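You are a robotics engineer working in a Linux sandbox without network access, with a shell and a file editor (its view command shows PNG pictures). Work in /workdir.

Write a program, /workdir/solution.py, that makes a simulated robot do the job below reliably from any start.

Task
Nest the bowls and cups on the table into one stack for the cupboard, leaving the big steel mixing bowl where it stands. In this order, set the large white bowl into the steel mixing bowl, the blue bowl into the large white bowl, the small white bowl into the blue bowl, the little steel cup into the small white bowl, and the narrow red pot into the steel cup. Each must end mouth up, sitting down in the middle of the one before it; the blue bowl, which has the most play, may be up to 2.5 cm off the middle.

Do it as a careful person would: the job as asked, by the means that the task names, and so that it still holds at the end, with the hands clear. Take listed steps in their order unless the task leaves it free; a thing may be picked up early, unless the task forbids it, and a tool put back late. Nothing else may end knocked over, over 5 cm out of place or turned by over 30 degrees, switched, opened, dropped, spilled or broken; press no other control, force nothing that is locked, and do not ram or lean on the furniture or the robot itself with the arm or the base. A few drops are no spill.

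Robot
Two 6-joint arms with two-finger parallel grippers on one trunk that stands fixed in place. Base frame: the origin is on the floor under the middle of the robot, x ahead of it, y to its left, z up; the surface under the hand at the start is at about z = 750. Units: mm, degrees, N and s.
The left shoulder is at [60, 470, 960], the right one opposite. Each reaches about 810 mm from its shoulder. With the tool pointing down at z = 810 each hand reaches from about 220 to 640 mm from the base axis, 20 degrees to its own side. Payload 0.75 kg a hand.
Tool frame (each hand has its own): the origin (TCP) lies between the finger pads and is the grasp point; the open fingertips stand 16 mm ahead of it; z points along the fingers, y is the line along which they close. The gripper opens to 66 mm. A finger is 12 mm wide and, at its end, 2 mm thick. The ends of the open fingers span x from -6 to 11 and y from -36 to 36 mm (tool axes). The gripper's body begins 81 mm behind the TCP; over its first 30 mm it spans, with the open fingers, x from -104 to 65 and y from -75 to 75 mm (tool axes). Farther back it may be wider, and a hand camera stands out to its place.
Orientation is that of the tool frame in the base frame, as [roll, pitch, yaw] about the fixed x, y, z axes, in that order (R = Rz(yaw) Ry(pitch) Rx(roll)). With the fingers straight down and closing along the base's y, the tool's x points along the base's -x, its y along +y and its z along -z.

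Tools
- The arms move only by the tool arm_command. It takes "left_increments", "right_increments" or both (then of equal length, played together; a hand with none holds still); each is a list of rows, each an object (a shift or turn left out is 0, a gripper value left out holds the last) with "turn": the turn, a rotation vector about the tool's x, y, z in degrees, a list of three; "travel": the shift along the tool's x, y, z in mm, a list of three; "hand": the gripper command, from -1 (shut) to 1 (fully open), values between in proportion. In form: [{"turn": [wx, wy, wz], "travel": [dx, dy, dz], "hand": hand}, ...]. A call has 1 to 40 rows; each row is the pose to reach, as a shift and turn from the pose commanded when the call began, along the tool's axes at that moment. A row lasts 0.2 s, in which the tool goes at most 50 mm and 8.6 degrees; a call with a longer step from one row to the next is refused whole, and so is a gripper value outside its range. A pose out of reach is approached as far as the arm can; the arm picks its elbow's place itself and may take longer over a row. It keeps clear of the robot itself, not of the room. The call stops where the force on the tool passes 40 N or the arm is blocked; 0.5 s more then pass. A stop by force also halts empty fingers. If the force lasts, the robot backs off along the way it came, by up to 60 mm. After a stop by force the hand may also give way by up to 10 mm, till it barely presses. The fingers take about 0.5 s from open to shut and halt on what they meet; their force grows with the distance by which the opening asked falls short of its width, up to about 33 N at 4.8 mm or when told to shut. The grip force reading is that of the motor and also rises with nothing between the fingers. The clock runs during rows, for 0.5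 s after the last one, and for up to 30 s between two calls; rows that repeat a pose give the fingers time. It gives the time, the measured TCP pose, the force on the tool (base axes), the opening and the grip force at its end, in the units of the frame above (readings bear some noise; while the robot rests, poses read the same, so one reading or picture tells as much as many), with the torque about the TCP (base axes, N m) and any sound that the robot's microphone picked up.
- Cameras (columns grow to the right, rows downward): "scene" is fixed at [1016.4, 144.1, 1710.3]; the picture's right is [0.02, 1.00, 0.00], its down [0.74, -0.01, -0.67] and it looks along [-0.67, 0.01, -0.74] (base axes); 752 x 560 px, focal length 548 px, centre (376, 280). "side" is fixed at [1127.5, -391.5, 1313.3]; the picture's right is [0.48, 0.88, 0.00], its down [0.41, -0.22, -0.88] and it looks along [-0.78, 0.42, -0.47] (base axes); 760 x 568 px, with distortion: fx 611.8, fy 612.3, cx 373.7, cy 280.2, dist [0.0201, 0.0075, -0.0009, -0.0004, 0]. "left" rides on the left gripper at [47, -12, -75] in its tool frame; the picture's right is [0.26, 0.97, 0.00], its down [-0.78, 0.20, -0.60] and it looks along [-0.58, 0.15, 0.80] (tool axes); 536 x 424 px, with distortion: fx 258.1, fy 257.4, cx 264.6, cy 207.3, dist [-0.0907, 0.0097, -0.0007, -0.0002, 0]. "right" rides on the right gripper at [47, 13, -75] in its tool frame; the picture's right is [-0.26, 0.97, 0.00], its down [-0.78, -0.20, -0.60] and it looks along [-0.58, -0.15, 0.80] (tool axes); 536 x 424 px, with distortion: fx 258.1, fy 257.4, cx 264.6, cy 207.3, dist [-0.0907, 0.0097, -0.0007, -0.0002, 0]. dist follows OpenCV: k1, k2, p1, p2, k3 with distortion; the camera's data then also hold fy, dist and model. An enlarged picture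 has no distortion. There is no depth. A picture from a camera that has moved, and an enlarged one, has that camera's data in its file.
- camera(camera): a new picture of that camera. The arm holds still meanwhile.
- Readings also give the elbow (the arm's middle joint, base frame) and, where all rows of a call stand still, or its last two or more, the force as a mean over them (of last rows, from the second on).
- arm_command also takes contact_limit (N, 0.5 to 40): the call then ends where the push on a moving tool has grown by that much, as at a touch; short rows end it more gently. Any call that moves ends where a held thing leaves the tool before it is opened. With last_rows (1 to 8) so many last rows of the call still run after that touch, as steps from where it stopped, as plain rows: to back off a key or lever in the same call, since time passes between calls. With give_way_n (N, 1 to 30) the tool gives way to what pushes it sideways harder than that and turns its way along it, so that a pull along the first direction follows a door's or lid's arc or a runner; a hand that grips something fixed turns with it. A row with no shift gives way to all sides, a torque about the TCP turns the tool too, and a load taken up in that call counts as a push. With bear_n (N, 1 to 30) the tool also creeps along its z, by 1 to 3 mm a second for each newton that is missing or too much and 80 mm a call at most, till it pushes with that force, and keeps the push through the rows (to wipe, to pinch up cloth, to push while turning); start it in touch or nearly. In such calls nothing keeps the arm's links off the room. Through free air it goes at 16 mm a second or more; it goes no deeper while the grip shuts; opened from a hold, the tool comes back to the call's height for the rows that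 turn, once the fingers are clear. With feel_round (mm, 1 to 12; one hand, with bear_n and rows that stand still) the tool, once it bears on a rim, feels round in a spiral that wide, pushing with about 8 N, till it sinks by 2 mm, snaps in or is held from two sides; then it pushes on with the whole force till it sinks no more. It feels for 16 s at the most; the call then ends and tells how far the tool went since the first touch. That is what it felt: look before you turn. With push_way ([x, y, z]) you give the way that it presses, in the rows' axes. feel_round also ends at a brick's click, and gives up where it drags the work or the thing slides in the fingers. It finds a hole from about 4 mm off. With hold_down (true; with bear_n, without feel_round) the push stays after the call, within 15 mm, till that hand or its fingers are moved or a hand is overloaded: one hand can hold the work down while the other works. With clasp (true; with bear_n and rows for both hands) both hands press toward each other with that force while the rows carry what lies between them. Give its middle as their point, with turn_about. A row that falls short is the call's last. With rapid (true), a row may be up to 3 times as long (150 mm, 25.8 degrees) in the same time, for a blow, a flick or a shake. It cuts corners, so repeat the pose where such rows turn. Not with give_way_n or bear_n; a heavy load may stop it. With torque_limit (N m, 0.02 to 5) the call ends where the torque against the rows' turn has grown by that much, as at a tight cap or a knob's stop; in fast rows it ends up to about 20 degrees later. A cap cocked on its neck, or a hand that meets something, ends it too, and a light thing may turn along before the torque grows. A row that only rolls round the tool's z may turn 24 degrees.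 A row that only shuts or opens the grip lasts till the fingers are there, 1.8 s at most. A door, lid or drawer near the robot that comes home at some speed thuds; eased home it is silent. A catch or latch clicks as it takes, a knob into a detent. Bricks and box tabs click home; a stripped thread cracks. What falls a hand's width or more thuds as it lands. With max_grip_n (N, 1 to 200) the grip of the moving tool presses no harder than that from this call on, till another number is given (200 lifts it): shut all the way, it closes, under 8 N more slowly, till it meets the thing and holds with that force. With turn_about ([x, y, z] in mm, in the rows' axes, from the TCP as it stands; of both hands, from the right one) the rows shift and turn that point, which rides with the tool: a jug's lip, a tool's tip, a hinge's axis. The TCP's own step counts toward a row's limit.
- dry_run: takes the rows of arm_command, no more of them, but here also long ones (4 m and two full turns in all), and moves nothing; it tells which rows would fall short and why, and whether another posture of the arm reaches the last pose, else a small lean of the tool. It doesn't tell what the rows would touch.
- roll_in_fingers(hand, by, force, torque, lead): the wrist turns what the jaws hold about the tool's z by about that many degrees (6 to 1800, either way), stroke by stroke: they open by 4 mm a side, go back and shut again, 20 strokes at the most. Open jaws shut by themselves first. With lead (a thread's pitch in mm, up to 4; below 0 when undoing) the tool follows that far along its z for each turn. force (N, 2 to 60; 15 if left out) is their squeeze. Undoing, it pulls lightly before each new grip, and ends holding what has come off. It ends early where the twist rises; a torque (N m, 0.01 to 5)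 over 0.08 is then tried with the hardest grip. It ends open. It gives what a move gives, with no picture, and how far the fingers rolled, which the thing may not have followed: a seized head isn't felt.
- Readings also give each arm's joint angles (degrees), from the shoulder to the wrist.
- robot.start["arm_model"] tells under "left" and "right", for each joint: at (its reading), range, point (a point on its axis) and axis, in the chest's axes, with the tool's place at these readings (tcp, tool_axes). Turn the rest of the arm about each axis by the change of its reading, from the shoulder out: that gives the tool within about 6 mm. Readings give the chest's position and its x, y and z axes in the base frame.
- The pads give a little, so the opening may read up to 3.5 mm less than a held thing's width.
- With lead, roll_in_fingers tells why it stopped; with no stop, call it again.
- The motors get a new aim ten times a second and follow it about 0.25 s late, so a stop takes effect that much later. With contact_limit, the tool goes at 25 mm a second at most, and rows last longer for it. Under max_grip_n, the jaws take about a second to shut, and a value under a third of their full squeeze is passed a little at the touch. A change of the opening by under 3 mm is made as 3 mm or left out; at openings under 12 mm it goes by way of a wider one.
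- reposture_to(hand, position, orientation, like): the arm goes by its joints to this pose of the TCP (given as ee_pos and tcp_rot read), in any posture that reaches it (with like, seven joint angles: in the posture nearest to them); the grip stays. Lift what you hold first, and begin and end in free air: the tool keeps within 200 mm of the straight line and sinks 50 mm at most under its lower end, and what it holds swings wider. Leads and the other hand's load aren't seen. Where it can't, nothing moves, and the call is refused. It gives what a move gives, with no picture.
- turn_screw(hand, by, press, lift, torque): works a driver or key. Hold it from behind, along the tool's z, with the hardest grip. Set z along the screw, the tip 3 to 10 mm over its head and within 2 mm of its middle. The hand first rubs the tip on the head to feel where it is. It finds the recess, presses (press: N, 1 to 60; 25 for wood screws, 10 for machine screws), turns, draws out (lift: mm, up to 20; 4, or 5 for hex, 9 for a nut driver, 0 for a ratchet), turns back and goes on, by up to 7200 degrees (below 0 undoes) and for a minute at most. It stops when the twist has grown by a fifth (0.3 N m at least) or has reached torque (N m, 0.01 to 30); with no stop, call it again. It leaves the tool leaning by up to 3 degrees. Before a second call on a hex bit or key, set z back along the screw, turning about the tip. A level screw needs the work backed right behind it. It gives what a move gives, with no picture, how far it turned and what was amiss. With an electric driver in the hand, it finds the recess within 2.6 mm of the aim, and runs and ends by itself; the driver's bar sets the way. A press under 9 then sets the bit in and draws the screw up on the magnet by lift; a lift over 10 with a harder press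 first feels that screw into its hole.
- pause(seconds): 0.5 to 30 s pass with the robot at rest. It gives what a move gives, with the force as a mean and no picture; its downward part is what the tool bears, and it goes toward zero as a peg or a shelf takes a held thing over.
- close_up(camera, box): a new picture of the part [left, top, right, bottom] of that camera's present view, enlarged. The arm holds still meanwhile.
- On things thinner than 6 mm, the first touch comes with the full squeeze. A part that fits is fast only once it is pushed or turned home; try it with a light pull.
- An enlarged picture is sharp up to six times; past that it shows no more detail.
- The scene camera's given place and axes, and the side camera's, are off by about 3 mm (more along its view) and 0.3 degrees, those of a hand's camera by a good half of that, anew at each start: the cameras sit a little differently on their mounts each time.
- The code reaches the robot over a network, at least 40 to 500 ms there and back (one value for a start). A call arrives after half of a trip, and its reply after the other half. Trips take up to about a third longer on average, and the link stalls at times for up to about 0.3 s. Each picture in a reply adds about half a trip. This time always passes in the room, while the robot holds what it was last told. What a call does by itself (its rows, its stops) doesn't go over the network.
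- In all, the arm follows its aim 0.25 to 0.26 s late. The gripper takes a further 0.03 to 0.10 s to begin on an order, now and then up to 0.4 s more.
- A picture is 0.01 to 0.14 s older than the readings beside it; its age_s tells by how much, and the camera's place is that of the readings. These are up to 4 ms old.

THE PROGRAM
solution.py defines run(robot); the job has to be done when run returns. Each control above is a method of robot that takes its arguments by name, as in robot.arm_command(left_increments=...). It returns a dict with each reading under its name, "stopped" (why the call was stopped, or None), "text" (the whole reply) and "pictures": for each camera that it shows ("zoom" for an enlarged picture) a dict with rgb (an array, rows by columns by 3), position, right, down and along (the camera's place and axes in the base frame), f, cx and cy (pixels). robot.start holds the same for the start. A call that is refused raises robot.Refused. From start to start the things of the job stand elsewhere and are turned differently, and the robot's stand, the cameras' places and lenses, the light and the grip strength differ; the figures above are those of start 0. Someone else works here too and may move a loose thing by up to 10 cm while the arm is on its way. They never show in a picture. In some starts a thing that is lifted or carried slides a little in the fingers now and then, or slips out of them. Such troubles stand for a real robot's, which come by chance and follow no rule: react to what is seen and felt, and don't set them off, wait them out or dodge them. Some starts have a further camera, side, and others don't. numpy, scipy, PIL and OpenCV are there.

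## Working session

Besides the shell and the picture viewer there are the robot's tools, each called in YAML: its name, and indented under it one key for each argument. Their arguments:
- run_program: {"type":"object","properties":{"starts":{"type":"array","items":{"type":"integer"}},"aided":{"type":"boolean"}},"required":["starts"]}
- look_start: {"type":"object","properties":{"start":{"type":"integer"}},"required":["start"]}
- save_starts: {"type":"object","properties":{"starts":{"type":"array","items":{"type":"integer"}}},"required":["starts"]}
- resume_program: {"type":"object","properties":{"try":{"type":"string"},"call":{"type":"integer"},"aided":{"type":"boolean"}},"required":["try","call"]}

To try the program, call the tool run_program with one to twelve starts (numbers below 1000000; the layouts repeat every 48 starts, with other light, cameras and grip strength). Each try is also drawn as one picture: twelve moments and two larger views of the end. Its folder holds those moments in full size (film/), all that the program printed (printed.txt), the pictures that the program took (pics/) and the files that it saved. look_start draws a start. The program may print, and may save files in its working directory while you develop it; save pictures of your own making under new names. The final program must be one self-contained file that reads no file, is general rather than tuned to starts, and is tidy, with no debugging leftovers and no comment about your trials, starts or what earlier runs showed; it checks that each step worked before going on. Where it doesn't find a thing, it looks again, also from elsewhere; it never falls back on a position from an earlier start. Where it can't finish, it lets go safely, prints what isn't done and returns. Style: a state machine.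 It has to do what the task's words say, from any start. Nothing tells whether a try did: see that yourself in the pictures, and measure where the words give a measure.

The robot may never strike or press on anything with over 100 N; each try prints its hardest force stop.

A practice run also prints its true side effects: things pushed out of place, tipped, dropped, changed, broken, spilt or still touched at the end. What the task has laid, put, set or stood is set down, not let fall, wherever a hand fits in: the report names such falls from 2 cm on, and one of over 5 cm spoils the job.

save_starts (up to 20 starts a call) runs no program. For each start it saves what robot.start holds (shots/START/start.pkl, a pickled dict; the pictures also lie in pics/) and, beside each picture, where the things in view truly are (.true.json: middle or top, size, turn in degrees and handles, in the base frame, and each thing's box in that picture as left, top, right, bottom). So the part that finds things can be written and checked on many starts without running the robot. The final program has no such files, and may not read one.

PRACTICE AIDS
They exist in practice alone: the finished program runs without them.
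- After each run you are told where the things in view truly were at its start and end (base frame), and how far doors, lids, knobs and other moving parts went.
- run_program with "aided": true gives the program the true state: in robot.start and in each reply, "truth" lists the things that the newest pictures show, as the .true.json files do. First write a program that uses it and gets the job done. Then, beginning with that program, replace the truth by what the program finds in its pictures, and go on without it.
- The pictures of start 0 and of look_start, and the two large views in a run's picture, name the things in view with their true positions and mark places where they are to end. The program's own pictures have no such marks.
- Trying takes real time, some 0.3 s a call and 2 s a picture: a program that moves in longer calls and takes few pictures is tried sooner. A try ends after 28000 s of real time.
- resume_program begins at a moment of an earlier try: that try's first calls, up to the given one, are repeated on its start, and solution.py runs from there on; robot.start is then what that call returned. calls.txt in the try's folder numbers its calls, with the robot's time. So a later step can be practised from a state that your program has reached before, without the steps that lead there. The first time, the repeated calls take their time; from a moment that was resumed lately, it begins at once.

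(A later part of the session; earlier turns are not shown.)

```bash
cd /workdir && ls runs/011_start2 runs/011_start2/film | head -80; cat runs/011_start2/dbg.txt | cut -c1-220 | sed -n 1,200p
```

```text
runs/011_start2:
calls.txt
dbg.txt
film
film.png
lag.txt
log.pkl
pics
printed.txt
solution.py
v003_prepare.jpg
v007_prepare.jpg
v011_approach.jpg
v013_approach.jpg
v015_approach.jpg
v017_grip.jpg
v019_lift.jpg
v020_afar.jpg
v023_lower.jpg
v025_lower.jpg
v026_afar.jpg
v028_lower.jpg
v029_afar.jpg
v031_release.jpg
v037_inspect.jpg
v039_approach.jpg
v042_approach.jpg
v044_approach.jpg
v046_grip.jpg
v048_lift.jpg
v051_lower.jpg
v053_lower.jpg
v056_lower.jpg
v057_afar.jpg
v059_release.jpg
v065_inspect.jpg
v067_approach.jpg
v069_approach.jpg
v071_approach.jpg
v073_grip.jpg

runs/011_start2/film:
00_0s.png
01_21s.png
02_35s.png
03_49s.png
04_61s.png
05_80s.png
06_92s.png
07_107s.png
08_122s.png
09_141s.png
10_152s.png
11_160s.png
== prepare large white bowl call 0 t=0.0
 2 go l [340. 209. 1060.] [44. 15. 72. -2. 108. -7.] miss [-0.1 -1.2 0.3 -0.1 0.1 -0. ] F 22
 3 look l corr [3.3 15.1 2.1 -0.3 1.9 -2.2] 1:0.5/1.00 3:0.7/1.00 5:0.2/0.00 0.3s
 4 go l [291. 563. 1087.] [-20. -25. 110. -0. 90. -90.] miss [-0.3 -0.9 2.5 0.3 -0.3 -0. ] F 14
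 6 go r [342. -209. 1061.] [44. 15. 71. -2. 108. -6.] miss [1.7 0.6 1.2 0.2 -0.4 -0.2] F 18
 7 look r corr [10. 6.6 -3.6 -0.8 1.2 2.3] 0:0.2/0.88 1:0.3/0.00 3:0.1/0.00 5:0.7/0.98 4:0.2/0.79 0.4s
 8 go r [298. -546. 1083.] [-20. -25. 110. 0. 90. -90.] miss [-0.1 0.3 1. 0.1 -0.3 0.2] F 13
== survey large white bowl call 8 t=20.4
== choose large white bowl call 9 t=20.4
 pinch left 0 [-0.9 0.3 0. ]
== approach large white bowl call 9 t=20.4
 10 go l [421. 358. 970.] [20. -2. 111. -1. 58. -88.] miss [-1. 0.8 -0.8 0.3 -0. 0.1] F 12
 11 look l corr [3. -0.6 -1.4 -0. -0.1 0.7] 0:0.4/0.93 1:0.6/1.00 2:0.1/0.89 3:0.2/1.00 5:0.9/0.91 4:0.3/0.67 0.4s
 12 go l [423. 358. 898.] [19. 4. 119. -1. 44. -89.] miss [0.8 1.1 0.3 0.1 0. 0.2] F 7
 13 look l corr [-0.4 0.4 -0.1 0. -0. 0.1] 0:0.4/0.94 1:0.4/1.00 5:0.9/0.76 4:0.5/0.97 0.4s
 14 go l [432. 354. 850.] [19. 11. 120. -0. 35. -89.] miss [0.3 0.8 -0.7 -0.2 -0. -0. ] F 7
 15 look l corr [-0.4 0.1 0.2 0.1 -0.1 0.1] 0:0.1/1.00 1:0.2/0.97 4:0.8/0.85 0.3s
== grip large white bowl call 15 t=33.0
 17 look l corr [0. 0. 0. 0. 0. 0.] 3:0.1/0.09 4:0.4/0.23 1:0.1/1.00 0.5s
 held [20.3 96.4 1.3] [4.9 9.1] gap 4.6 mid [526.7 331.5 810.7] ax [-0.9 5.4] err [5.7 6.5 -1.3] T.tilt 5 [-2. 5.]
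== lift large white bowl call 17 t=34.7
 18 go l [433. 352. 1006.] [20. -3. 105. -0. 64. -89.] miss [2.3 -0.5 6.3 -0.6 -0.8 0.7] F 16
 19 look l corr [-0.5 -0.4 -0.6 -0.1 -0.1 0. ] 3:0.4/1.00 1:0.1/1.00 0.2s
 held [13.2 97.1 10.6] [0.7 14.7] gap 5.0 mid [525.3 329.8 958.6] ax [2. 0.1] err [5.3 7.8 -0.4] T.tilt 2 [1. 0.]
 20 afar 0.8/0.39 mid [523. 335.1 958. ] ax [2.2 -0.5] err [3. 13.1 -1. ] T.tilt 2 [1. 0.]
== carry large white bowl call 20 t=38.4
 21 go l [419. 113. 1017.] [46. 24. 65. 0. 80. -91.] miss [1.3 -1.4 -1.2 -0.4 -0.3 -0.1] F 17
== lower large white bowl call 21 t=44.1
 23 look l corr [0.5 -1.3 -1.6 -0.5 0. 0.2] 0:0.1/0.38 3:0.2/1.00 1:0.1/0.87 0.2s
 held [13.7 97.3 10.7] [0.7 14.9] gap 5.0 mid [490.3 50.4 963.5] ax [4.7 -2.6] err [3.3 9.4 -2.5] T.tilt 6 [5. -2.]
 24 go l [419. 114. 915.] [47. 27. 80. -1. 63. -90.] miss [1.8 -0.7 0.8 -0.3 -0.4 0. ] F 2
 25 look l corr [0. 0. 0. 0. 0. 0.] 0:0.1/0.06 1:0.1/1.00 0.2s
 held [15.5 95.5 10.9] [1.1 14.3] gap 5.0 mid [490. 54.8 861.6] ax [4.2 -2.9] err [4. 11.8 -3.4] T.tilt 6 [4. -4.]
 26 afar 0.8/0.12 mid [488.6 55.8 859.8] ax [4.3 -4.7] err [2.6 12.8 -5.2] T.tilt 6 [4. -4.]
 27 go l [418. 112. 877.] [46. 29. 83. 1. 57. -91.] miss [0.2 -0.1 0.4 -0.1 0. 0. ] F 5
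 28 look l corr [0. 0. 0. 0. 0. 0.] 0:0.1/0.13 1:0.1/1.00 0.3s
 held [14.4 95.5 11. ] [1.6 14.2] gap 5.0 mid [486.7 51.9 824.1] ax [5. -1.7] err [1.7 10.9 -3.9] T.tilt 6 [5. -4.]
 29 afar 0.8/0.13 mid [487.5 54.1 822.2] ax [4.7 -3.9] err [2.5 13.1 -5.8] T.tilt 6 [5. -4.]
== release large white bowl call 29 t=52.2
 30 go l [418. 113. 868.] [46. 30. 84. 0. 55. -91.] miss [0.5 0.1 0.4 -0.1 -0. -0.1] F 4
 31 look l corr [0. 0. 0. 0. 0. 0.] 0:0.1/0.00 1:0.1/0.88 0.2s
 held [15.2 95.4 10.9] [1. 14.2] gap 5.0 mid [488.3 53.4 815.2] ax [4.5 -2. ] err [3.3 11.4 -3.8] T.tilt 6 [4. -2.]
 33 go l [413. 120. 913.] [46. 25. 83. 0. 61. -91.] miss [-0.6 0. -1.4 0.1 -0.1 0.1] F 9
 34 go l [414. 121. 944.] [46. 24. 80. 0. 66. -91.] miss [0.4 1.5 -1.2 -0.1 0.1 0.1] F 10
 35 go l [290. 568. 1082.] [-20. -25. 110. -0. 90. -90.] miss [-0.7 0.4 1.1 0.2 -0. 0.2] F 13
== inspect blue bowl call 35 t=65.4
 STACK steel mix 1.0/0.90 mid [483.2 58.5 812.4] ax [0. 0.] err [3.2 8.5 0.4] T.tilt 0 [480.0, 50.0, 812.0]
 STACK large whi 1.0/1.00 mid [483.7 52. 812. ] ax [-0. -0.5] err [3.7 9. -0. ] T.tilt 0 [480.0, 43.0, 812.0]
== choose blue bowl call 37 t=65.4
 pinch right 6 [-0.6 -0.8 0. ]
== approach blue bowl call 37 t=65.4
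 38 go r [454. -251. 943.] [29. 10. 101. -1. 54. -107.] miss [-0.6 -0.8 -1.6 -0. 0.1 -0.2] F 9
 39 look r corr [-4.2 2.4 -0.1 -0.9 -0.2 0.1] 0:0.2/0.87 2:0.8/1.00 4:1.0/1.00 0.3s
 40 go r [451. -251. 852.] [28. 18. 109. -0. 38. -109.] miss [-3.9 -1.4 -0.5 -0.5 0.2 0.4] F 6
 41 go r [455. -249. 851.] [28. 19. 108. 0. 38. -109.] miss [0.7 0.5 -1.2 -0.2 0.1 0.2] F 14
 42 look r corr [1.4 0.7 0.4 0. -0.2 0.3] 2:0.7/1.00 5:0.2/0.00 4:1.0/1.00 0.4s
 43 go r [460. -244. 819.] [28. 23. 108. 0. 33. -108.] miss [-0.3 -0.6 0.6 -0.1 0.3 -0.2] F 7
 44 look r corr [0.3 -0.5 -0.1 -0.1 0. -0. ] 0:0.2/0.00 2:0.5/0.95 1:0.1/0.00 0.3s
== grip blue bowl call 44 t=80.3
 46 look r corr [0. 0. 0. 0. 0. 0.] 0:0.2/0.00 1:0.1/0.00 2:0.2/0.89 0.3s
 held [14. -67.2 11.6] [9.4 -10.7] gap 5.7 mid [513.8 -197.4 788.6] ax [1.4 -4. ] err [4.8 9.6 -0.4] T.tilt 6 [2. -7.]
== lift blue bowl call 46 t=81.8
 47 go r [461. -243. 972.] [29. 10. 96. 0. 59. -108.] miss [1.2 -0.6 3.5 -0.1 -0.5 -0.1] F 12
 48 look r corr [0. 1.4 -0.3 0.2 -0.2 -0.1] 5:0.2/1.00 2:0.3/0.97 0.2s
 held [11.4 -65.4 20.3] [9.3 -16.6] gap 5.4 mid [512.1 -198.3 933.3] ax [4.8 0.3] err [5.1 8.7 0.3] T.tilt 5 [5. 2.]
== carry blue bowl call 48 t=85.5
 49 go r [450. -2. 980.] [51. 42. 41. -4. 80. -106.] miss [0.1 0.4 -3.1 -0.3 -0.2 0.3] F 13
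== lower blue bowl call 49 t=92.4
 51 look r corr [-0.6 -0.9 0.3 -0. -0. -0. ] 0:0.1/0.64 1:0.2/1.00 2:0.3/1.00 0.2s
 held [11.1 -65.5 20.6] [9.2 -16.6] gap 5.4 mid [484.3 53.8 941.3] ax [1.3 4.4] err [3.3 9.8 1.3] T.tilt 5 [2. 5.]
 52 go r [454. 4. 892.] [51. 52. 39. -4. 79. -106.] miss [-0.8 0. -4.6 -0.5 0.6 0.1] F 31
 53 look r corr [0.4 -0.4 -0.2 -0.3 0.1 0. ] 0:0.1/0.67 1:0.2/0.87 2:0.3/1.00 0.3s
 held [11.1 -65.4 20.6] [9.1 -16.7] gap 5.4 mid [486.2 56.7 845.3] ax [5.8 9.2] err [4.2 9.7 -0.7] T.tilt 11 [5. 9.]
 54 go r [457. 8. 863.] [51. 54. 41. -4. 75. -106.] miss [0.9 1.3 3.8 0.8 -0.5 -0.1] F 6
 55 go r [456. 6. 858.] [51. 55. 40. -4. 76. -105.] miss [-0.3 -0.2 -0.9 0.1 0.1 -0.3] F 10
 56 look r corr [0. 0. 0. 0. 0. 0.] 4:0.3/0.09 1:0.1/0.83 2:0.3/1.00 0.5s
 held [11.1 -65.4 20.7] [9.1 -16.6] gap 5.4 mid [487.8 58.8 811.5] ax [6.2 9.3] err [3.8 9.8 -0.5] T.tilt 12 [5. 12.]
 57 afar 0.5/0.98 mid [486.7 58.5 811. ] ax [7. 9.3] err [2.7 9.5 -1. ] T.tilt 12 [5. 12.]
== release blue bowl call 57 t=102.1
 58 go r [457. 6. 852.] [51. 55. 41. -4. 74. -106.] miss [0. -0.3 1.3 -0.1 0.1 0.1] F 6
 59 look r corr [0. 0. 0. 0. 0. 0.] 0:0.1/0.12 4:0.4/0.02 1:0.1/1.00 2:0.3/1.00 0.6s
 held [11.3 -65.4 20.3] [9.2 -16.2] gap 5.4 mid [489. 59.4 805.5] ax [5.3 9. ] err [3. 10.4 -0.5] T.tilt 11 [5. 9.]
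 61 go r [455. 4. 881.] [51. 52. 41. -4. 76. -106.] miss [-0. 0.6 -2.5 -0.3 0.2 0. ] F 8
 62 go r [455. 3. 944.] [51. 46. 42. -4. 78. -106.] miss [0. -0.9 -0.6 0. 0.1 -0.1] F 9
 63 go r [297. -543. 1084.] [-20. -25. 110. 0. 89. -90.] miss [1.4 0. 2. -0.2 -1. 0.1] F 13
== inspect small white bowl call 63 t=122.3
 STACK steel mix 1.0/0.85 mid [483.2 58.4 812.4] ax [0. 0.] err [3.2 8.4 0.4] T.tilt 0 [480.0, 50.0, 812.0]
 STACK large whi 1.0/1.00 mid [483.8 52.1 812. ] ax [-0. -0.5] err [2.8 9.1 -0. ] T.tilt 0 [481.0, 43.0, 812.0]
 STACK blue bowl 1.0/1.00 mid [487.5 58.4 800.5] ax [0.1 -0.3] err [3.5 8.4 -0.5] T.tilt 0 [484.0, 50.0, 801.0]
== choose small white bowl call 65 t=122.3
 pinch left 0 [-0.2 1. 0. ]
== approach small white bowl call 65 t=122.3
 66 go l [243. 362. 945.] [25. -29. 140. 10. 61. -147.] miss [-0.9 0.6 0.7 0.1 -0.3 0.2] F 7
 67 look l corr [0.2 -1.9 1.9 0.3 -0.4 0.1] 3:0.9/1.00 4:0.8/0.87 0.4s
 68 go l [244. 359. 851.] [24. -14. 151. 16. 37. -157.] miss [0.4 -0.9 0.6 -0.3 -0.3 -0.3] F 8
 69 look l corr [0.8 -0.3 0.1 0. 0.2 -0. ] 3:0.7/1.00 0.3s
 70 go l [246. 355. 821.] [26. -7. 153. 19. 28. -159.] miss [1.4 0.2 -0.2 0.2 0.1 0.1] F 8
 71 look l corr [-0.1 0.3 0.2 0.1 -0. 0. ] 3:0.7/1.00 0.3s
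== grip small white bowl call 71 t=135.5
 73 look l corr [0. 0. 0. 0. 0. 0.] 3:0.5/1.00 0.2s
 held [-7.6 56.2 12.2] [-1.9 8. ] gap 4.5 mid [250.7 294.6 786. ] ax [-2.5 3.3] err [2.7 9.6 -0. ] T.tilt 4 [-2. 2.]
== lift small white bowl call 73 t=137.3
 TEXT 74 arm_command ['heard: thud', 'stopped in row 11 (left hand): the held thing left the tool; the commanded pose is now the measured one']
 74 go l [247. 354. 960.] [26. -29. 138. 10. 63. -146.] miss [0.8 -0.3 -12. -0.3 -0.8 -0.3] F 3
!! lift: stopped in row 11 (left hand): the held thing left the tool; the commanded pose is now the measured one
== recover small white bowl call 74 t=140.8
 77 go l [246. 360. 993.] [24. -33. 134. 10. 70. -147.] miss [0.6 -0.2 4.7 -0.5 -1. 0.3] F 10
 79 go l [291. 566. 1083.] [-20. -25. 110. 0. 90. -90.] miss [-0.2 -0.4 -0.2 -0. 0. -0.2] F 14
== survey small white bowl call 79 t=151.9
 81 go l [291. 566. 1083.] [-20. -25. 110. 0. 90. -90.] miss [-9.7 450.9 25. -10.1 -10.6 -22.5] F 14
!! survey: the left arm cannot go there
== recover small white bowl call 81 t=151.9
== survey small white bowl call 82 t=155.3
 84 go l [291. 566. 1083.] [-20. -25. 110. 0. 90. -90.] miss [-9.7 450.9 25. -10.1 -10.6 -22.5] F 13
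!! survey: the left arm cannot go there
== recover small white bowl call 84 t=155.3
== survey small white bowl call 85 t=158.7
 87 go l [291. 566. 1083.] [-20. -25. 110. 0. 90. -90.] miss [-9.7 450.9 25. -10.1 -10.6 -22.5] F 14
!! survey: the left arm cannot go there
== give_up small white bowl call 87 t=158.7
```

```bash
cd /workdir && grep -n "" runs/011_start1/dbg.txt | cut -c1-230 | sed -n '45,135p'
```

```text
45:== release large white bowl call 32 t=61.7
46: 33 go l [409. 108. 867.] [46. 30. 86. -1. 52. -92.] miss [-0. -0.9 0.4 -0.1 -0.2 -0.2] F 3
47: 34 look l corr [0. 0. 0. 0. 0. 0.] 0:0.1/0.17 1:0.1/1.00 0.2s
48: held [8.5 97.4 9.5] [1.6 13.9] gap 5.8 mid [476.7 42.9 817.1] ax [3.5 -1.9] err [-9.3 -1.1 1.1] T.tilt 5 [4. -4.]
49: 36 go l [403. 114. 913.] [46. 25. 85. -1. 58. -92.] miss [-0.2 0.2 -0.2 0.1 0.1 -0. ] F 9
50: 37 go l [404. 113. 945.] [47. 23. 81. -1. 64. -92.] miss [0.8 -0.9 -0.1 -0. -0.1 -0. ] F 8
51: 38 go l [281. 554. 1090.] [-20. -26. 110. 0. 90. -90.] miss [0.3 -1.8 2.8 0.2 -1. 0.1] F 14
52:== inspect blue bowl call 38 t=77.3
53: STACK steel mix 1.0/0.79 mid [471.6 48.9 812.4] ax [0. 0.] err [-8.4 -1.1 0.4] T.tilt 0 [480.0, 50.0, 812.0]
54: STACK large whi 1.0/1.00 mid [473.8 43. 812. ] ax [0.4 -0.2] err [-9.2 0. -0. ] T.tilt 0 [483.0, 43.0, 812.0]
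55:== choose blue bowl call 40 t=77.3
56: pinch right 6 [-0.6 -0.8 0. ]
57:== approach blue bowl call 40 t=77.3
58: 41 go r [442. -259. 944.] [29. 9. 102. -1. 55. -109.] miss [-0.4 -0.7 -0.5 -0.2 -0.1 0.2] F 15
59: 42 look r corr [-5.8 4.4 -1.6 -0.7 -1.7 1.3] 0:0.2/0.70 2:0.8/1.00 5:0.6/0.95 4:0.6/1.00 1:0.1/1.00 0.5s
60: 43 go r [443. -259. 852.] [28. 19. 107. -0. 41. -110.] miss [0.2 -1.4 0.3 -0.3 -0. 0.1] F 8
61: 44 look r corr [0.2 1.5 0.3 -0.1 0. 0.4] 2:0.7/1.00 5:0.3/0.87 4:0.2/1.00 0.4s
62: 45 go r [446. -252. 816.] [28. 24. 107. 0. 36. -109.] miss [-2.1 -0.5 -2.1 -0.3 0.7 0.1] F 14
63: 46 go r [449. -251. 817.] [28. 24. 107. -0. 35. -108.] miss [0.9 0.9 -1.5 0.1 -0.2 -0.4] F 9
64: 47 look r corr [-0.3 0.3 0.4 -0.2 0.1 -0. ] 0:0.2/0.00 2:0.5/0.95 1:0.1/0.00 0.2s
65:== grip blue bowl call 47 t=93.4
66: 49 look r corr [0. 0. 0. 0. 0. 0.] 0:0.2/0.26 1:0.2/0.41 2:0.4/1.00 0.2s
67: held [1.2 -63.3 13. ] [6.5 -13.6] gap 5.8 mid [493. -202.1 785.6] ax [0.5 0.2] err [-7. -0.1 -0.4] T.tilt 1 [0. 2.]
68:== lift blue bowl call 49 t=95.5
69: 50 go r [450. -250. 973.] [28. 10. 95. 0. 61. -109.] miss [0.4 -0.4 1.4 0.1 -0.2 -0. ] F 13
70: 51 look r corr [0. 0. 0. 0. 0. 0.] 2:0.5/1.00 0.1s
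71: held [-0.7 -62.8 17.3] [5.5 -17.2] gap 5.4 mid [492. -203.6 935.3] ax [2. 3.7] err [-8. 2.4 -0.7] T.tilt 5 [2. 5.]
72:== carry blue bowl call 51 t=99.5
73: 52 go r [437. -7. 974.] [51. 42. 43. -3. 80. -90.] miss [0.6 0.2 -3.5 -0.2 0.1 -0.1] F 19
74:== lower blue bowl call 52 t=106.9
75: 54 look r corr [-1.9 0.6 0.6 0.3 -0.1 -0.9] 0:0.1/0.55 5:0.2/0.97 1:0.2/0.78 2:0.5/1.00 0.2s
76: held [-1.7 -62.8 18. ] [4.3 -17.8] gap 5.4 mid [475.2 44.3 939.1] ax [0.7 2.5] err [-8.8 1.3 -0.9] T.tilt 3 [0. 2.]
77: 55 go r [442. -3. 892.] [50. 50. 44. -2. 76. -91.] miss [0.4 -0.9 0.7 0.1 0. 0.2] F 14
78: 56 look r corr [-0.1 -0.5 -0.7 0.1 -0.2 -0.2] 0:0.1/0.83 5:0.2/1.00 1:0.2/1.00 2:0.5/1.00 0.3s
79: held [-1.8 -62.6 18.1] [4.2 -17.9] gap 5.4 mid [477.4 45.7 849.7] ax [4.4 5.8] err [-8.6 -0.3 -0.3] T.tilt 8 [5. 7.]
80: 57 go r [444. 0. 854.] [50. 54. 42. -2. 75. -91.] miss [1.4 0.4 0.6 0.2 -0. -0.4] F 5
81: 58 look r corr [0. 0. 0. 0. 0. 0.] 1:0.1/1.00 2:0.5/1.00 0.2s
82: held [-1.7 -62.8 18.5] [4.2 -17.7] gap 5.4 mid [479.5 48. 810.9] ax [5.5 6.8] err [-8.5 -0. -1.1] T.tilt 9 [5. 7.]
83: 59 afar 0.6/1.00 mid [477.3 48. 809.7] ax [6.7 7.3] err [-10.7 0. -2.3] T.tilt 9 [5. 7.]
84:== release blue bowl call 59 t=116.6
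85: TEXT 60 arm_command ['stops so far: 1, the hardest at 40 N', 'stopped in row 7 (right hand): the force on the tool passed its limit at 40 N (the readings are from after the stop); the commanded pose is now the measured one']
86: 60 go r [445. 2. 862.] [50. 54. 41. -2. 76. -91.] miss [2.5 2.2 16.3 0. 0.2 -0.2] F 34
87:!! release: stopped in row 7 (right hand): the force on the tool passed its limit at 40 N (the readings are from after the stop); the commanded pose is now the measured one
88:== recover blue bowl call 60 t=119.8
89: TEXT 61 pause ['stops so far: 1, the hardest at 40 N']
90:== lift blue bowl call 61 t=121.6
91: TEXT 62 arm_command ['stops so far: 2, the hardest at 40 N', 'stopped in row 3 (right hand): the force on the tool passed its limit at 40 N (the readings are from after the stop); the commanded pose is now the measured one']
92: 62 go r [446. 4. 871.] [50. 53. 41. -2. 75. -91.] miss [6.6 8.2 -103.7 -4.2 3.5 -0.1] F 22
93:!! lift: stopped in row 3 (right hand): the force on the tool passed its limit at 40 N (the readings are from after the stop); the commanded pose is now the measured one
94:== recover blue bowl call 62 t=123.0
95: TEXT 63 pause ['stops so far: 2, the hardest at 40 N']
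96:== lift blue bowl call 63 t=124.8
97: TEXT 64 arm_command ['stops so far: 2, the hardest at 40 N']
98: 64 go r [441. -3. 981.] [50. 42. 43. -2. 78. -92.] miss [0.8 -0.1 7. 0.8 -0.6 0.2] F 12
99: TEXT 65 reposture_to ['stops so far: 2, the hardest at 40 N']
100: 66 look r corr [0.6 0. 0.5 -0.1 -0.1 -0.1] 0:0.1/0.72 5:0.2/1.00 1:0.2/0.79 2:0.5/1.00 0.4s
101: held [-1.6 -63. 18.4] [4.3 -17.8] gap 5.4 mid [482.7 50.9 951.3] ax [-0.5 -0.1] err [-9.3 0.9 -0.7] T.tilt 1 [0. 0.]
102:== carry blue bowl call 66 t=130.3
103: TEXT 67 arm_command ['stops so far: 2, the hardest at 40 N']
104: 67 go r [441. -9. 975.] [50. 42. 44. -1. 79. -97.] miss [0.6 1.8 -3. 0.2 0.1 0.2] F 26
105:== lower blue bowl call 67 t=133.6
106: 69 look r corr [-0.2 0.2 0.2 -0.1 -0.1 -0. ] 0:0.1/0.69 5:0.2/0.61 1:0.2/0.83 2:0.5/1.00 0.2s
107: held [-1.7 -62.8 18.2] [4.3 -17.9] gap 5.4 mid [475.5 45.7 939.8] ax [0.7 1.7] err [-9.5 0.7 -0.2] T.tilt 2 [0. 2.]
108: TEXT 70 arm_command ['stops so far: 2, the hardest at 40 N']
109: 70 go r [445. -4. 891.] [50. 50. 43. -1. 76. -97.] miss [0.3 0.1 -0.5 -0. 0.1 0.1] F 6
110: 71 look r corr [0.8 -0.2 -0.2 -0.2 -0.1 -0. ] 0:0.1/1.00 5:0.4/0.05 1:0.2/1.00 2:0.5/1.00 0.4s
111: held [-1.8 -62.8 18.5] [4.1 -17.9] gap 5.4 mid [478.2 46.7 847.9] ax [4.1 6.5] err [-8.8 -0.3 -1.1] T.tilt 8 [5. 7.]
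112: TEXT 72 arm_command ['stops so far: 2, the hardest at 40 N']
113: 72 go r [446. -3. 853.] [50. 54. 44. -1. 73. -96.] miss [0.9 -0.9 -1.3 -0.1 -0.2 -0.1] F 8
114: 73 look r corr [0. 0. 0. 0. 0. 0.] 5:0.1/0.00 1:0.1/1.00 2:0.5/1.00 0.2s
115: held [-1.6 -63. 18.9] [4.2 -17.8] gap 5.4 mid [478.7 47.3 808.9] ax [5. 7.2] err [-8.3 0.3 -1.1] T.tilt 9 [5. 7.]
116: 74 afar 0.6/1.00 mid [476.1 46.9 807.8] ax [6.2 7.7] err [-10.9 -0.1 -2.2] T.tilt 9 [5. 7.]
117:== release blue bowl call 74 t=142.6
118: TEXT 75 arm_command ['stops so far: 3, the hardest at 40 N', 'stopped in row 6 (right hand): the force on the tool passed its limit at 40 N (the readings are from after the stop); the commanded pose is now the measured one']
119: 75 go r [447. -1. 860.] [50. 53. 43. -1. 73. -96.] miss [1.9 1.5 14.9 0.2 -0.3 0. ] F 25
120:!! release: stopped in row 6 (right hand): the force on the tool passed its limit at 40 N (the readings are from after the stop); the commanded pose is now the measured one
121:== recover blue bowl call 75 t=145.9
122: TEXT 76 pause ['stops so far: 3, the hardest at 40 N']
123:== lift blue bowl call 76 t=147.7
124: TEXT 77 arm_command ['stops so far: 3, the hardest at 40 N']
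125: 77 go r [442. -7. 992.] [50. 40. 45. -1. 76. -96.] miss [0.1 0.5 17.8 1.7 -1.5 -0. ] F 13
126: TEXT 78 reposture_to ['stops so far: 3, the hardest at 40 N']
127: 79 look r corr [0.5 0.7 0.3 -0. -0.1 -0.1] 0:0.2/0.74 5:0.2/0.69 1:0.2/0.86 2:0.5/1.00 0.2s
128: held [-1.6 -63.1 18.8] [4.2 -17.8] gap 5.4 mid [480.5 50.4 965. ] ax [-2.4 -0.4] err [-9.5 1.4 -1. ] T.tilt 2 [-2. 0.]
129:== carry blue bowl call 79 t=153.6
130: TEXT 80 arm_command ['stops so far: 3, the hardest at 40 N']
131: 80 go r [437. -9. 980.] [50. 41. 45. -1. 78. -92.] miss [0.1 -0.4 1. 0.1 -0.4 0.1] F 4
132:== lower blue bowl call 80 t=155.8
133: 82 look r corr [0.1 -0. -0. -0.1 -0. 0.1] 0:0.1/0.79 5:0.2/0.95 1:0.2/0.83 2:0.5/1.00 0.3s
134: held [-1.6 -63.1 18.9] [4.2 -17.8] gap 5.4 mid [476. 43.3 943.6] ax [0.8 1.3] err [-9. 1.3 -1.4] T.tilt 2 [0. 2.]
135: TEXT 83 arm_command ['stops so far: 3, the hardest at 40 N']
```

```bash
cd /workdir && grep -n -B12 -A8 "TEXT" runs/011_start5/dbg.txt | cut -c1-230; cat t_force.py; grep -n -B8 -A6 "TEXT" runs/010_start2/dbg.txt | cut -c1-230 | head -60
```

```text
146- 103 look l corr [-0.1 -0.8 0.1 -0.1 -0. -0.1] 0:0.2/1.00 4:0.5/1.00 0.2s
147- held [6.6 33.7 -4.6] [22.6 -1.1] gap 3.7 mid [287.6 9.5 941.3] ax [2.2 3.9] err [-3.4 2.5 0.3] T.tilt 5 [3. 3.]
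148-== carry steel cup call 103 t=201.4
149- 104 go l [539. 39. 969.] [45. 46. 39. -12. 68. -146.] miss [1.2 0.6 -0.4 -0.1 -0.3 0.1] F 6
150-== lower steel cup call 104 t=208.3
151- 106 look l corr [1.1 0.9 0.3 -0.1 0.5 -0.3] 0:0.4/0.82 5:0.3/1.00 1:0.3/0.99 2:0.3/0.99 3:0.2/1.00 4:0.5/0.98 0.4s
152- held [6.7 33.7 -4.1] [22.6 -1.1] gap 3.7 mid [534.4 4.9 940. ] ax [-3.9 4.1] err [-2.6 2.9 0. ] T.tilt 6 [-5. 3.]
153- 107 go l [540. 36. 908.] [46. 52. 40. -12. 66. -145.] miss [-1.2 -0.5 -1.1 0. 0. 0.1] F 5
154- 108 look l corr [0. 0.5 0.6 -0.2 -0. 0. ] 0:0.2/1.00 1:0.4/1.00 2:0.3/1.00 3:0.3/1.00 4:0.5/0.98 0.3s
155- held [6.6 33.9 -4. ] [22.7 -1.2] gap 3.7 mid [532.8 1.9 877.2] ax [-1.3 1.4] err [-3.2 2.9 1.2] T.tilt 2 [-2. 2.]
156- 109 go l [542. 34. 870.] [46. 56. 38. -12. 65. -145.] miss [-0.4 -1.3 -0.2 -0.1 0.2 -0.1] F 7
157- 110 go l [542. 35. 868.] [46. 56. 39. -13. 64. -145.] miss [-0.7 -0.4 -2.5 0.1 0.1 -0.1] F 24
158: TEXT 111 arm_command ['stops so far: 1, the hardest at 40 N', 'stopped in row 3 (left hand): the force on the tool passed its limit at 40 N (the readings are from after the stop); the commanded pose is now the measured one']
159- 111 go l [543. 34. 874.] [46. 56. 38. -13. 65. -145.] miss [0.7 -0.6 3.2 0. -0.3 -0.1] F 32
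160-!! lower: stopped in row 3 (left hand): the force on the tool passed its limit at 40 N (the readings are from after the stop); the commanded pose is now the measured one
161-== recover steel cup call 111 t=220.7
162: TEXT 112 pause ['stops so far: 1, the hardest at 40 N']
163-== lift steel cup call 112 t=222.2
164: TEXT 113 arm_command ['stops so far: 1, the hardest at 40 N']
165- 113 go l [539. 40. 985.] [45. 45. 40. -13. 67. -145.] miss [0.5 1. 14.9 -1.1 -1.2 -0. ] F 10
166: TEXT 114 reposture_to ['stops so far: 1, the hardest at 40 N']
167- 115 look l corr [-0.5 -0.7 -0.7 0.1 0.1 -0. ] 0:0.3/0.97 5:0.4/0.99 1:0.3/1.00 2:0.2/0.99 3:0.2/1.00 4:0.5/1.00 0.3s
168- held [6.8 33.8 -4.1] [22.5 -0.9] gap 3.7 mid [535.7 2.7 959.4] ax [-6.2 4.8] err [-3.3 2.7 0.4] T.tilt 8 [-5. 5.]
169-== carry steel cup call 115 t=227.1
170: TEXT 116 arm_command ['stops so far: 1, the hardest at 40 N']
171- 116 go l [540. 38. 965.] [45. 46. 40. -10. 66. -150.] miss [0.6 -0.2 -5.5 0.2 0.3 0.1] F 12
172-== lower steel cup call 116 t=228.7
173- 118 look l corr [0.9 0. 0.3 0.1 0.1 0. ] 0:0.3/0.84 1:0.4/1.00 2:0.3/0.98 3:0.2/1.00 4:0.5/0.98 0.3s
174- held [6.7 34. -3.9] [22.6 -1. ] gap 3.7 mid [533.1 3.1 934.2] ax [-3.8 3.7] err [-2.9 2.1 0.2] T.tilt 6 [-3. 3.]
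175: TEXT 119 arm_command ['stops so far: 1, the hardest at 40 N']
176- 119 go l [545. 36. 913.] [45. 51. 40. -10. 64. -150.] miss [1.1 -0.1 3.7 -0.3 -0.3 -0.1] F 5
177- 120 look l corr [-0.2 0.6 0.5 -0. 0. 0. ] 0:0.3/0.93 1:0.4/1.00 2:0.3/1.00 3:0.3/1.00 4:0.5/0.98 0.2s
178- held [6.6 33.9 -4.1] [22.5 -1.2] gap 3.7 mid [534.9 2.2 882.1] ax [-1.7 1.7] err [-3.1 2.2 1.1] T.tilt 3 [-2. 2.]
179: TEXT 121 arm_command ['stops so far: 1, the hardest at 40 N']
180- 121 go l [544. 36. 868.] [45. 56. 40. -11. 64. -150.] miss [-1.5 1.4 -2.7 0.4 0.5 0.1] F 25
181: TEXT 122 arm_command ['stops so far: 1, the hardest at 40 N']
182- 122 go l [547. 32. 874.] [45. 56. 39. -11. 63. -150.] miss [1.6 -1.9 3. -0.4 -0.4 0. ] F 9
183: TEXT 123 arm_command ['stops so far: 1, the hardest at 40 N']
184- 123 go l [546. 34. 871.] [45. 56. 39. -11. 63. -150.] miss [0.7 -0.7 0.1 -0.2 -0.2 0.1] F 23
185: TEXT 124 arm_command ['stops so far: 1, the hardest at 40 N']
186- 124 go l [544. 35. 870.] [45. 56. 39. -11. 64. -150.] miss [-1. 1.1 -0.3 0.3 0.4 0.2] F 24
187: TEXT 125 arm_command ['stops so far: 1, the hardest at 40 N']
188- 125 go l [545. 35. 869.] [45. 56. 40. -11. 63. -150.] miss [0.3 0.6 -1.5 0.2 -0.1 -0.1] F 23
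189- 126 look l corr [-0.3 0.5 0.4 -0.2 0. -0. ] 0:0.2/0.27 1:0.2/0.35 2:0.4/0.82 3:0.4/1.00 4:0.5/0.98 0.3s
190- held [6.7 33.9 -4.2] [22.5 -1.2] gap 3.7 mid [534.9 2.4 837.9] ax [-0.3 -0.1] err [-3.1 3.4 1.9] T.tilt 1 [-2. -2.]
191-== release steel cup call 126 t=244.9
192: TEXT 127 arm_command ['stops so far: 1, the hardest at 40 N']
193- 127 go l [546. 35. 865.] [45. 56. 39. -11. 63. -150.] miss [0.2 0.7 4. -0.1 -0.1 0. ] F 16
194- 128 look l corr [-0.2 0.2 -0.2 -0. -0.2 0. ] 0:0.1/0.08 1:0.2/0.59 2:0.4/0.84 3:0.4/0.98 4:0.5/0.98 0.3s
195- held [6.7 34. -4.1] [22.5 -1.2] gap 3.7 mid [535.5 2.4 833.6] ax [-0.4 -0. ] err [-3.5 3.4 1.6] T.tilt 1 [0. 0.]
196: TEXT 129 arm_command ['stops so far: 1, the hardest at 40 N']
197: TEXT 130 arm_command ['stops so far: 1, the hardest at 40 N']
198- 130 go l [543. 34. 888.] [45. 54. 39. -11. 64. -150.] miss [-2.1 0.7 -8.4 0.9 0.8 -0.1] F 9
199: TEXT 131 arm_command ['stops so far: 1, the hardest at 40 N']
200- 131 go l [545. 34. 947.] [45. 48. 40. -11. 65. -150.] miss [1.2 -0.5 2.7 -0.3 -0.4 0.1] F 22
201: TEXT 132 arm_command ['stops so far: 1, the hardest at 40 N']
202: TEXT 133 arm_command ['stops so far: 1, the hardest at 40 N']
203- 133 go l [289. 553. 1087.] [-20. -26. 110. -0. 89. -90.] miss [0.6 -0.3 2.9 0.4 -1.1 -0.1] F 14
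204-== inspect red pot call 133 t=267.1
205- STACK steel mix 1.0/0.93 mid [526.2 1.9 812.4] ax [0. 0.] err [-3.8 1.9 0.4] T.tilt 0 [530.0, 0.0, 812.0]
206- STACK large whi 1.0/1.00 mid [528.9 -2.1 812. ] ax [-0.1 -0. ] err [-3.1 1.9 -0. ] T.tilt 0 [532.0, -4.0, 812.0]
207- STACK blue bowl 1.0/0.86 mid [534.3 2.2 800.5] ax [0.3 0.4] err [-3.7 1.2 -0.5] T.tilt 0 [538.0, 1.0, 801.0]
208- STACK small whi 1.0/1.00 mid [535.3 0.9 810.5] ax [0.1 -0. ] err [-3.7 1.9 -0.5] T.tilt 0 [539.0, -1.0, 811.0]
209- STACK steel cup 1.0/0.97 mid [535.3 1. 832.5] ax [-1.1 -0.1] err [-3.7 2. 0.5] T.tilt 1 [0. 0.] [539.0, -1.0, 832.0]
210-== choose red pot call 135 t=267.1
211- pinch right 30 [-0.5 0.9 0. ]
212-== approach red pot call 135 t=267.1
213: TEXT 136 arm_command ['stops so far: 1, the hardest at 40 N']
214- 136 go r [266. -307. 941.] [38. 8. 109. -1. 93. 7.] miss [1.9 -1.7 -3.8 -0.1 0.3 0.4] F 14
215- 137 look r corr [-1.6 4.9 -3.5 0.7 0.1 -0.1] 5:0.7/1.00 0.3s
216: TEXT 138 arm_command ['stops so far: 1, the hardest at 40 N']
217- 138 go r [267. -305. 865.] [38. 16. 114. -2. 80. 8.] miss [2.7 -0.5 0.6 -0.1 -0.3 -0.5] F 8
218- 139 look r corr [1. 0.4 -0.2 -0.3 0.1 0. ] 5:0.7/0.96 0.3s
219: TEXT 140 arm_command ['stops so far: 1, the hardest at 40 N']
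220- 140 go r [265. -306. 836.] [38. 19. 116. -2. 75. 7.] miss [1. 0. 0.3 0.1 0.1 0.2] F 6
221- 141 look r corr [-0. 0. 0.1 0. 0.1 -0. ] 5:0.7/0.95 0.2s
222-== grip red pot call 141 t=277.0
223: TEXT 142 arm_command ['stops so far: 1, the hardest at 40 N']
224- 143 look r corr [0. 0. 0. 0. 0. 0.] 5:0.5/1.00 0.1s
225- held [6.1 -28.6 3.7] [28.6 0.6] gap 5.1 mid [273.5 -334.8 793. ] ax [-0.7 1.5] err [-3.5 3.2 0. ] T.tilt 2
226-== lift red pot call 143 t=278.5
227: TEXT 144 arm_command ['stops so far: 1, the hardest at 40 N']
228- 144 go r [265. -304. 987.] [38. 4. 104. -2. 102. 6.] miss [0.8 1.7 -0.1 0.4 0.1 0.8] F 11
229- 145 look r corr [0. 0. 0. 0. 0. 0.] 5:0.5/1.00 0.2s
230- held [6. -28.5 3.5] [28.3 0.3] gap 5.1 mid [274.1 -332.2 945.3] ax [-0. 0.9] err [-3.9 3.8 0.3] T.tilt 1
231-== carry red pot call 145 t=282.0
232: TEXT 146 arm_command ['stops so far: 1, the hardest at 40 N']
233: TEXT 147 arm_command ['stops so far: 1, the hardest at 40 N']
234- 147 go r [525. -35. 980.] [50. 42. 48. -26. 63. -132.] miss [0.8 0.1 -5.3 0.4 0.4 0. ] F 3
235-== lower red pot call 147 t=293.3
236- 149 look r corr [-0.4 -1.5 3. 0. 0.4 0.1] 0:0.5/0.73 1:0.3/1.00 2:0.3/0.96 3:0.2/1.00 4:0.1/1.00 5:0.5/1.00 0.3s
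237- held [5.7 -28.4 3.4] [27.7 -0.4] gap 5.1 mid [530.9 -4.4 942.8] ax [-4.7 -4.1] err [-4.1 1.6 2.8] T.tilt 6
238: TEXT 150 arm_command ['stops so far: 1, the hardest at 40 N']
239- 150 go r [525. -34. 961.] [50. 44. 46. -25. 64. -132.] miss [-0.7 -0.4 -7.6 -0.6 1. -0.1] F 28
240: TEXT 151 arm_command ['stops so far: 1, the hardest at 40 N']
241- 151 go r [526. -33. 964.] [50. 44. 47. -26. 63. -131.] miss [0.7 0.4 -4.3 0.1 0.2 -0.3] F 24
242- 152 look r corr [0.1 -0.2 0.7 0. 0.3 -0.1] 0:0.5/0.76 1:0.4/1.00 2:0.3/0.96 3:0.3/1.00 4:0.1/1.00 5:0.5/1.00 0.3s
243- held [5.6 -28.3 3.2] [27.3 -0.4] gap 5.1 mid [532.5 -1.9 924.5] ax [-3.9 -3.4] err [-3.5 1.1 3.5] T.tilt 5
244: TEXT 153 arm_command ['stops so far: 1, the hardest at 40 N']
245- 153 go r [531. -28. 890.] [50. 52. 45. -26. 61. -131.] miss [-0.4 0.4 0.6 -0.2 0. 0.1] F 28
246- 154 look r corr [3.5 -0.3 -2.9 0.3 0.8 -0. ] 0:0.3/0.50 1:0.3/1.00 2:0.4/0.23 3:0.4/0.99 4:0.2/1.00 5:0.5/1.00 0.2s
247- held [5.6 -28.3 3.3] [27.4 -0.9] gap 5.1 mid [537.1 0.3 844.9] ax [-0.4 0.1] err [-0.9 1.3 0.9] T.tilt 1
248: TEXT 155 arm_command ['stops so far: 1, the hardest at 40 N']
249- 155 go r [532. -27. 894.] [50. 50. 48. -27. 59. -129.] miss [0.6 1.7 4.2 0.4 -0.5 -0.1] F 17
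250: TEXT 156 arm_command ['stops so far: 1, the hardest at 40 N']
251- 156 go r [531. -28. 888.] [50. 50. 49. -27. 58. -130.] miss [-0.2 0.7 -1.2 0.4 0.1 0.3] F 8
252- 157 look r corr [-0.5 0.1 0.3 0.1 -0. 0.2] 0:0.3/0.42 1:0.3/1.00 2:0.4/0.90 3:0.4/0.23 4:0.3/0.63 5:0.5/1.00 0.3s
253- held [5.5 -28.2 3.2] [27.3 -1.2] gap 5.1 mid [534.1 1.2 846.9] ax [-1.3 -0.4] err [-1.9 1.2 1.9] T.tilt 2
254-== release red pot call 157 t=309.0
255: TEXT 158 arm_command ['stops so far: 1, the hardest at 40 N']
256- 158 go r [533. -27. 887.] [50. 51. 48. -27. 58. -129.] miss [0.9 1.2 6.1 0.7 -0.3 -0. ] F 24
257- 159 look r corr [-1.7 -0.5 -0.1 0.1 -0.4 0.1] 0:0.2/0.42 1:0.3/1.00 2:0.4/0.81 3:0.4/0.46 4:0.2/0.57 5:0.5/1.00 0.2s
258- held [5.6 -28.2 3. ] [27.3 -1.4] gap 5.1 mid [535.2 1.7 845.3] ax [-1.9 -0.8] err [-2.8 0.7 2.3] T.tilt 2
259: TEXT 160 arm_command ['stops so far: 1, the hardest at 40 N']
260: TEXT 161 arm_command ['stops so far: 1, the hardest at 40 N']
261- 161 go r [530. -27. 906.] [50. 49. 48. -26. 59. -131.] miss [-1.7 1.3 -6.8 -0.3 0.8 0.5] F 9
262: TEXT 162 arm_command ['stops so far: 1, the hardest at 40 N']
263- 162 go r [529. -26. 942.] [50. 45. 49. -25. 59. -131.] miss [-0.6 0.8 -2.5 -0. 0.2 0.1] F 18
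264: TEXT 163 arm_command ['stops so far: 1, the hardest at 40 N']
265- 163 go r [291. -550. 1085.] [-20. -25. 109. -1. 90. -90.] miss [1.1 -1.5 3.2 -0.9 -0.3 0.4] F 12
266-== inspect red pot call 163 t=328.8
267- STACK steel mix 1.0/0.92 mid [526.2 1.9 812.4] ax [0. 0.] err [-3.8 1.9 0.4] T.tilt 0 [530.0, 0.0, 812.0]
268- STACK large whi 1.0/1.00 mid [528.9 -2.1 812. ] ax [-0.1 -0. ] err [-3.1 1.9 -0. ] T.tilt 0 [532.0, -4.0, 812.0]
269- STACK blue bowl 1.0/0.94 mid [534.3 2.4 800.5] ax [0.3 0.2] err [-3.7 1.4 -0.5] T.tilt 0 [538.0, 1.0, 801.0]
270- STACK small whi 1.0/1.00 mid [534.6 2.5 810.5] ax [0.1 0.1] err [-3.4 1.5 0.5] T.tilt 0 [538.0, 1.0, 810.0]
271- STACK steel cup 0.8/0.95 mid [533.6 2.1 832.4] ax [-1.2 -4.6] err [-4.4 2.1 0.4] T.tilt 5 [-2. 2.] [538.0, 0.0, 832.0]
272- STACK red pot 1.0/0.99 mid [533.3 2.1 841.5] ax [-1.3 -1.5] err [-4.7 1.1 -1.5] T.tilt 2 [538.0, 1.0, 843.0]
from dev import *
rows=[]
for run in sys.argv[1:]:
    prev={}
    for i,(n,tag,k,o) in enumerate([r for r in readlog(run) if r[0]!='state']):
        for h in HANDS:
            if h+'_joint angles' in o:
                q=np.delete(o[h+'_joint angles'],2)
                if h+'_increments' in k and h in prev:
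                    F=np.array(o[h+'_contact_force']); M=np.array(o[h+'_torque'])
                    R=Rot.from_euler('xyz',o[h+'_tcp_rot'],degrees=True).as_matrix(); T=pose(R,o[h+'_ee_pos'])
                    if h=='left': m=np.diag([1,-1,1,1]); T=m@T@m; F=F*[1,-1,1]; M=M*[-1,1,-1]
                    j=inverse(T); J=np.array([motion_between(T,forward(j+0.01*e))*100 for e in np.eye(6)])
                    tau=J[:,:3]@F*57.3/1000+J[:,3:]@M
                    rows.append((run[-7:],i,tag,h[0],j,q-prev[h],F,tau))
                prev[h]=q
for r in sorted(rows,key=lambda r:r[4][2])[:45]:
    print(r[0],r[1],r[2],r[3],r[4][1:5].round(),r[5][1:3].round(1),round(np.linalg.norm(r[6])),r[7].round(1))
42-== release large white bowl call 30 t=51.0
43- 31 go l [421. 115. 868.] [47. 34. 77. -4. 65. -90.] miss [0.9 1.1 2.6 -0.1 -0.3 -0.2]
44- 32 look l corr [0. 0. 0. 0. 0. 0.] 0:0.1/0.19 1:0.1/1.00 0.2s
45- held [18.9 94.2 -1.8] [3.7 7.4] gap 5.4 mid [491.9 58.3 818.3] ax [3.6 -2.5] err [4.9 12.3 1.3] T.tilt 7 [5. -5.]
46- 34 go l [417. 116. 914.] [48. 31. 74. -3. 72. -90.] miss [-0.7 0.5 -1.4 0.1 0.1 0.2]
47- 35 go l [417. 116. 945.] [48. 29. 70. -3. 77. -90.] miss [0. -0. 0.5 -0. -0.1 -0.1]
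48- 36 go l [295. 566. 1083.] [-20. -25. 110. -0. 90. -90.] miss [1.4 -0.7 0.6 0.2 -0.5 -0. ]
49-== inspect blue bowl call 36 t=64.7
50: TEXT 38 close_up ['3.68 times; it has an f, cx and cy of its own']
51- STACK steel mix 1.0/0.87 mid [485.2 56.1 812.3] ax [0. 0.] err [3.2 8.1 0.3] T.tilt 0 [482.0, 48.0, 812.0]
52- STACK large whi 1.0/1.00 mid [485.6 56.3 812.3] ax [0.1 -1.1] err [3.6 9.3 0.3] T.tilt 0 [482.0, 47.0, 812.0]
53-== choose blue bowl call 38 t=64.7
54- pinch right 12 [-0.3 -0.9 0. ]
55-== approach blue bowl call 38 t=64.7
56- 39 go r [475. -263. 944.] [26. 10. 101. 1. 50. -131.] miss [-1.5 -0. -0.3 0. 0.2 -0.1]
--
63- 46 look r corr [0.3 -0.2 0.1 -0.2 -0. -0. ] 2:0.5/0.96 3:0.3/0.00 0.3s
64-== grip blue bowl call 46 t=80.5
65- 48 look r corr [0. 0. 0. 0. 0. 0.] 0:0.1/0.00 3:0.4/0.00 1:0.1/0.00 2:0.5/0.98 0.2s
66- held [1.1 -64.7 13.4] [12.2 -13.1] gap 3.6 mid [504.2 -193. 785.1] ax [0.6 0.1] err [4.2 10. -0.9] T.tilt 1 [2. 2.]
67-== lift blue bowl call 48 t=82.0
68- 49 go r [479. -253. 839.] [26. 22. 107. 3. 32. -132.] miss [1. 0.7 0.5 0.2 -0.1 0.3]
69- 50 look r corr [0. 0. 0. 0. 0. 0.] 0:0.2/0.04 3:0.1/0.00 1:0.3/0.00 2:0.5/0.96 0.2s
70- held [0.7 -64.1 16.8] [12.1 -16.3] gap 3.5 mid [504.9 -193.8 802.6] ax [1.2 2.8] err [3.9 9.2 -0.4] T.tilt 4 [2. 5.]
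71: TEXT 51 arm_command ['stopped in row 6 (right hand): the held thing left the tool; the commanded pose is now the measured one']
72- 51 go r [480. -251. 927.] [25. 12. 103. 4. 43. -133.] miss [2.2 2.8 -43.6 -0.6 -0.7 0.1]
73-!! lift: the right arm stopped: stopped in row 6 (right hand): the held thing left the tool; the commanded pose is now the measured one
74-== recover blue bowl call 51 t=86.5
75-== give_up blue bowl call 51 t=86.5
```

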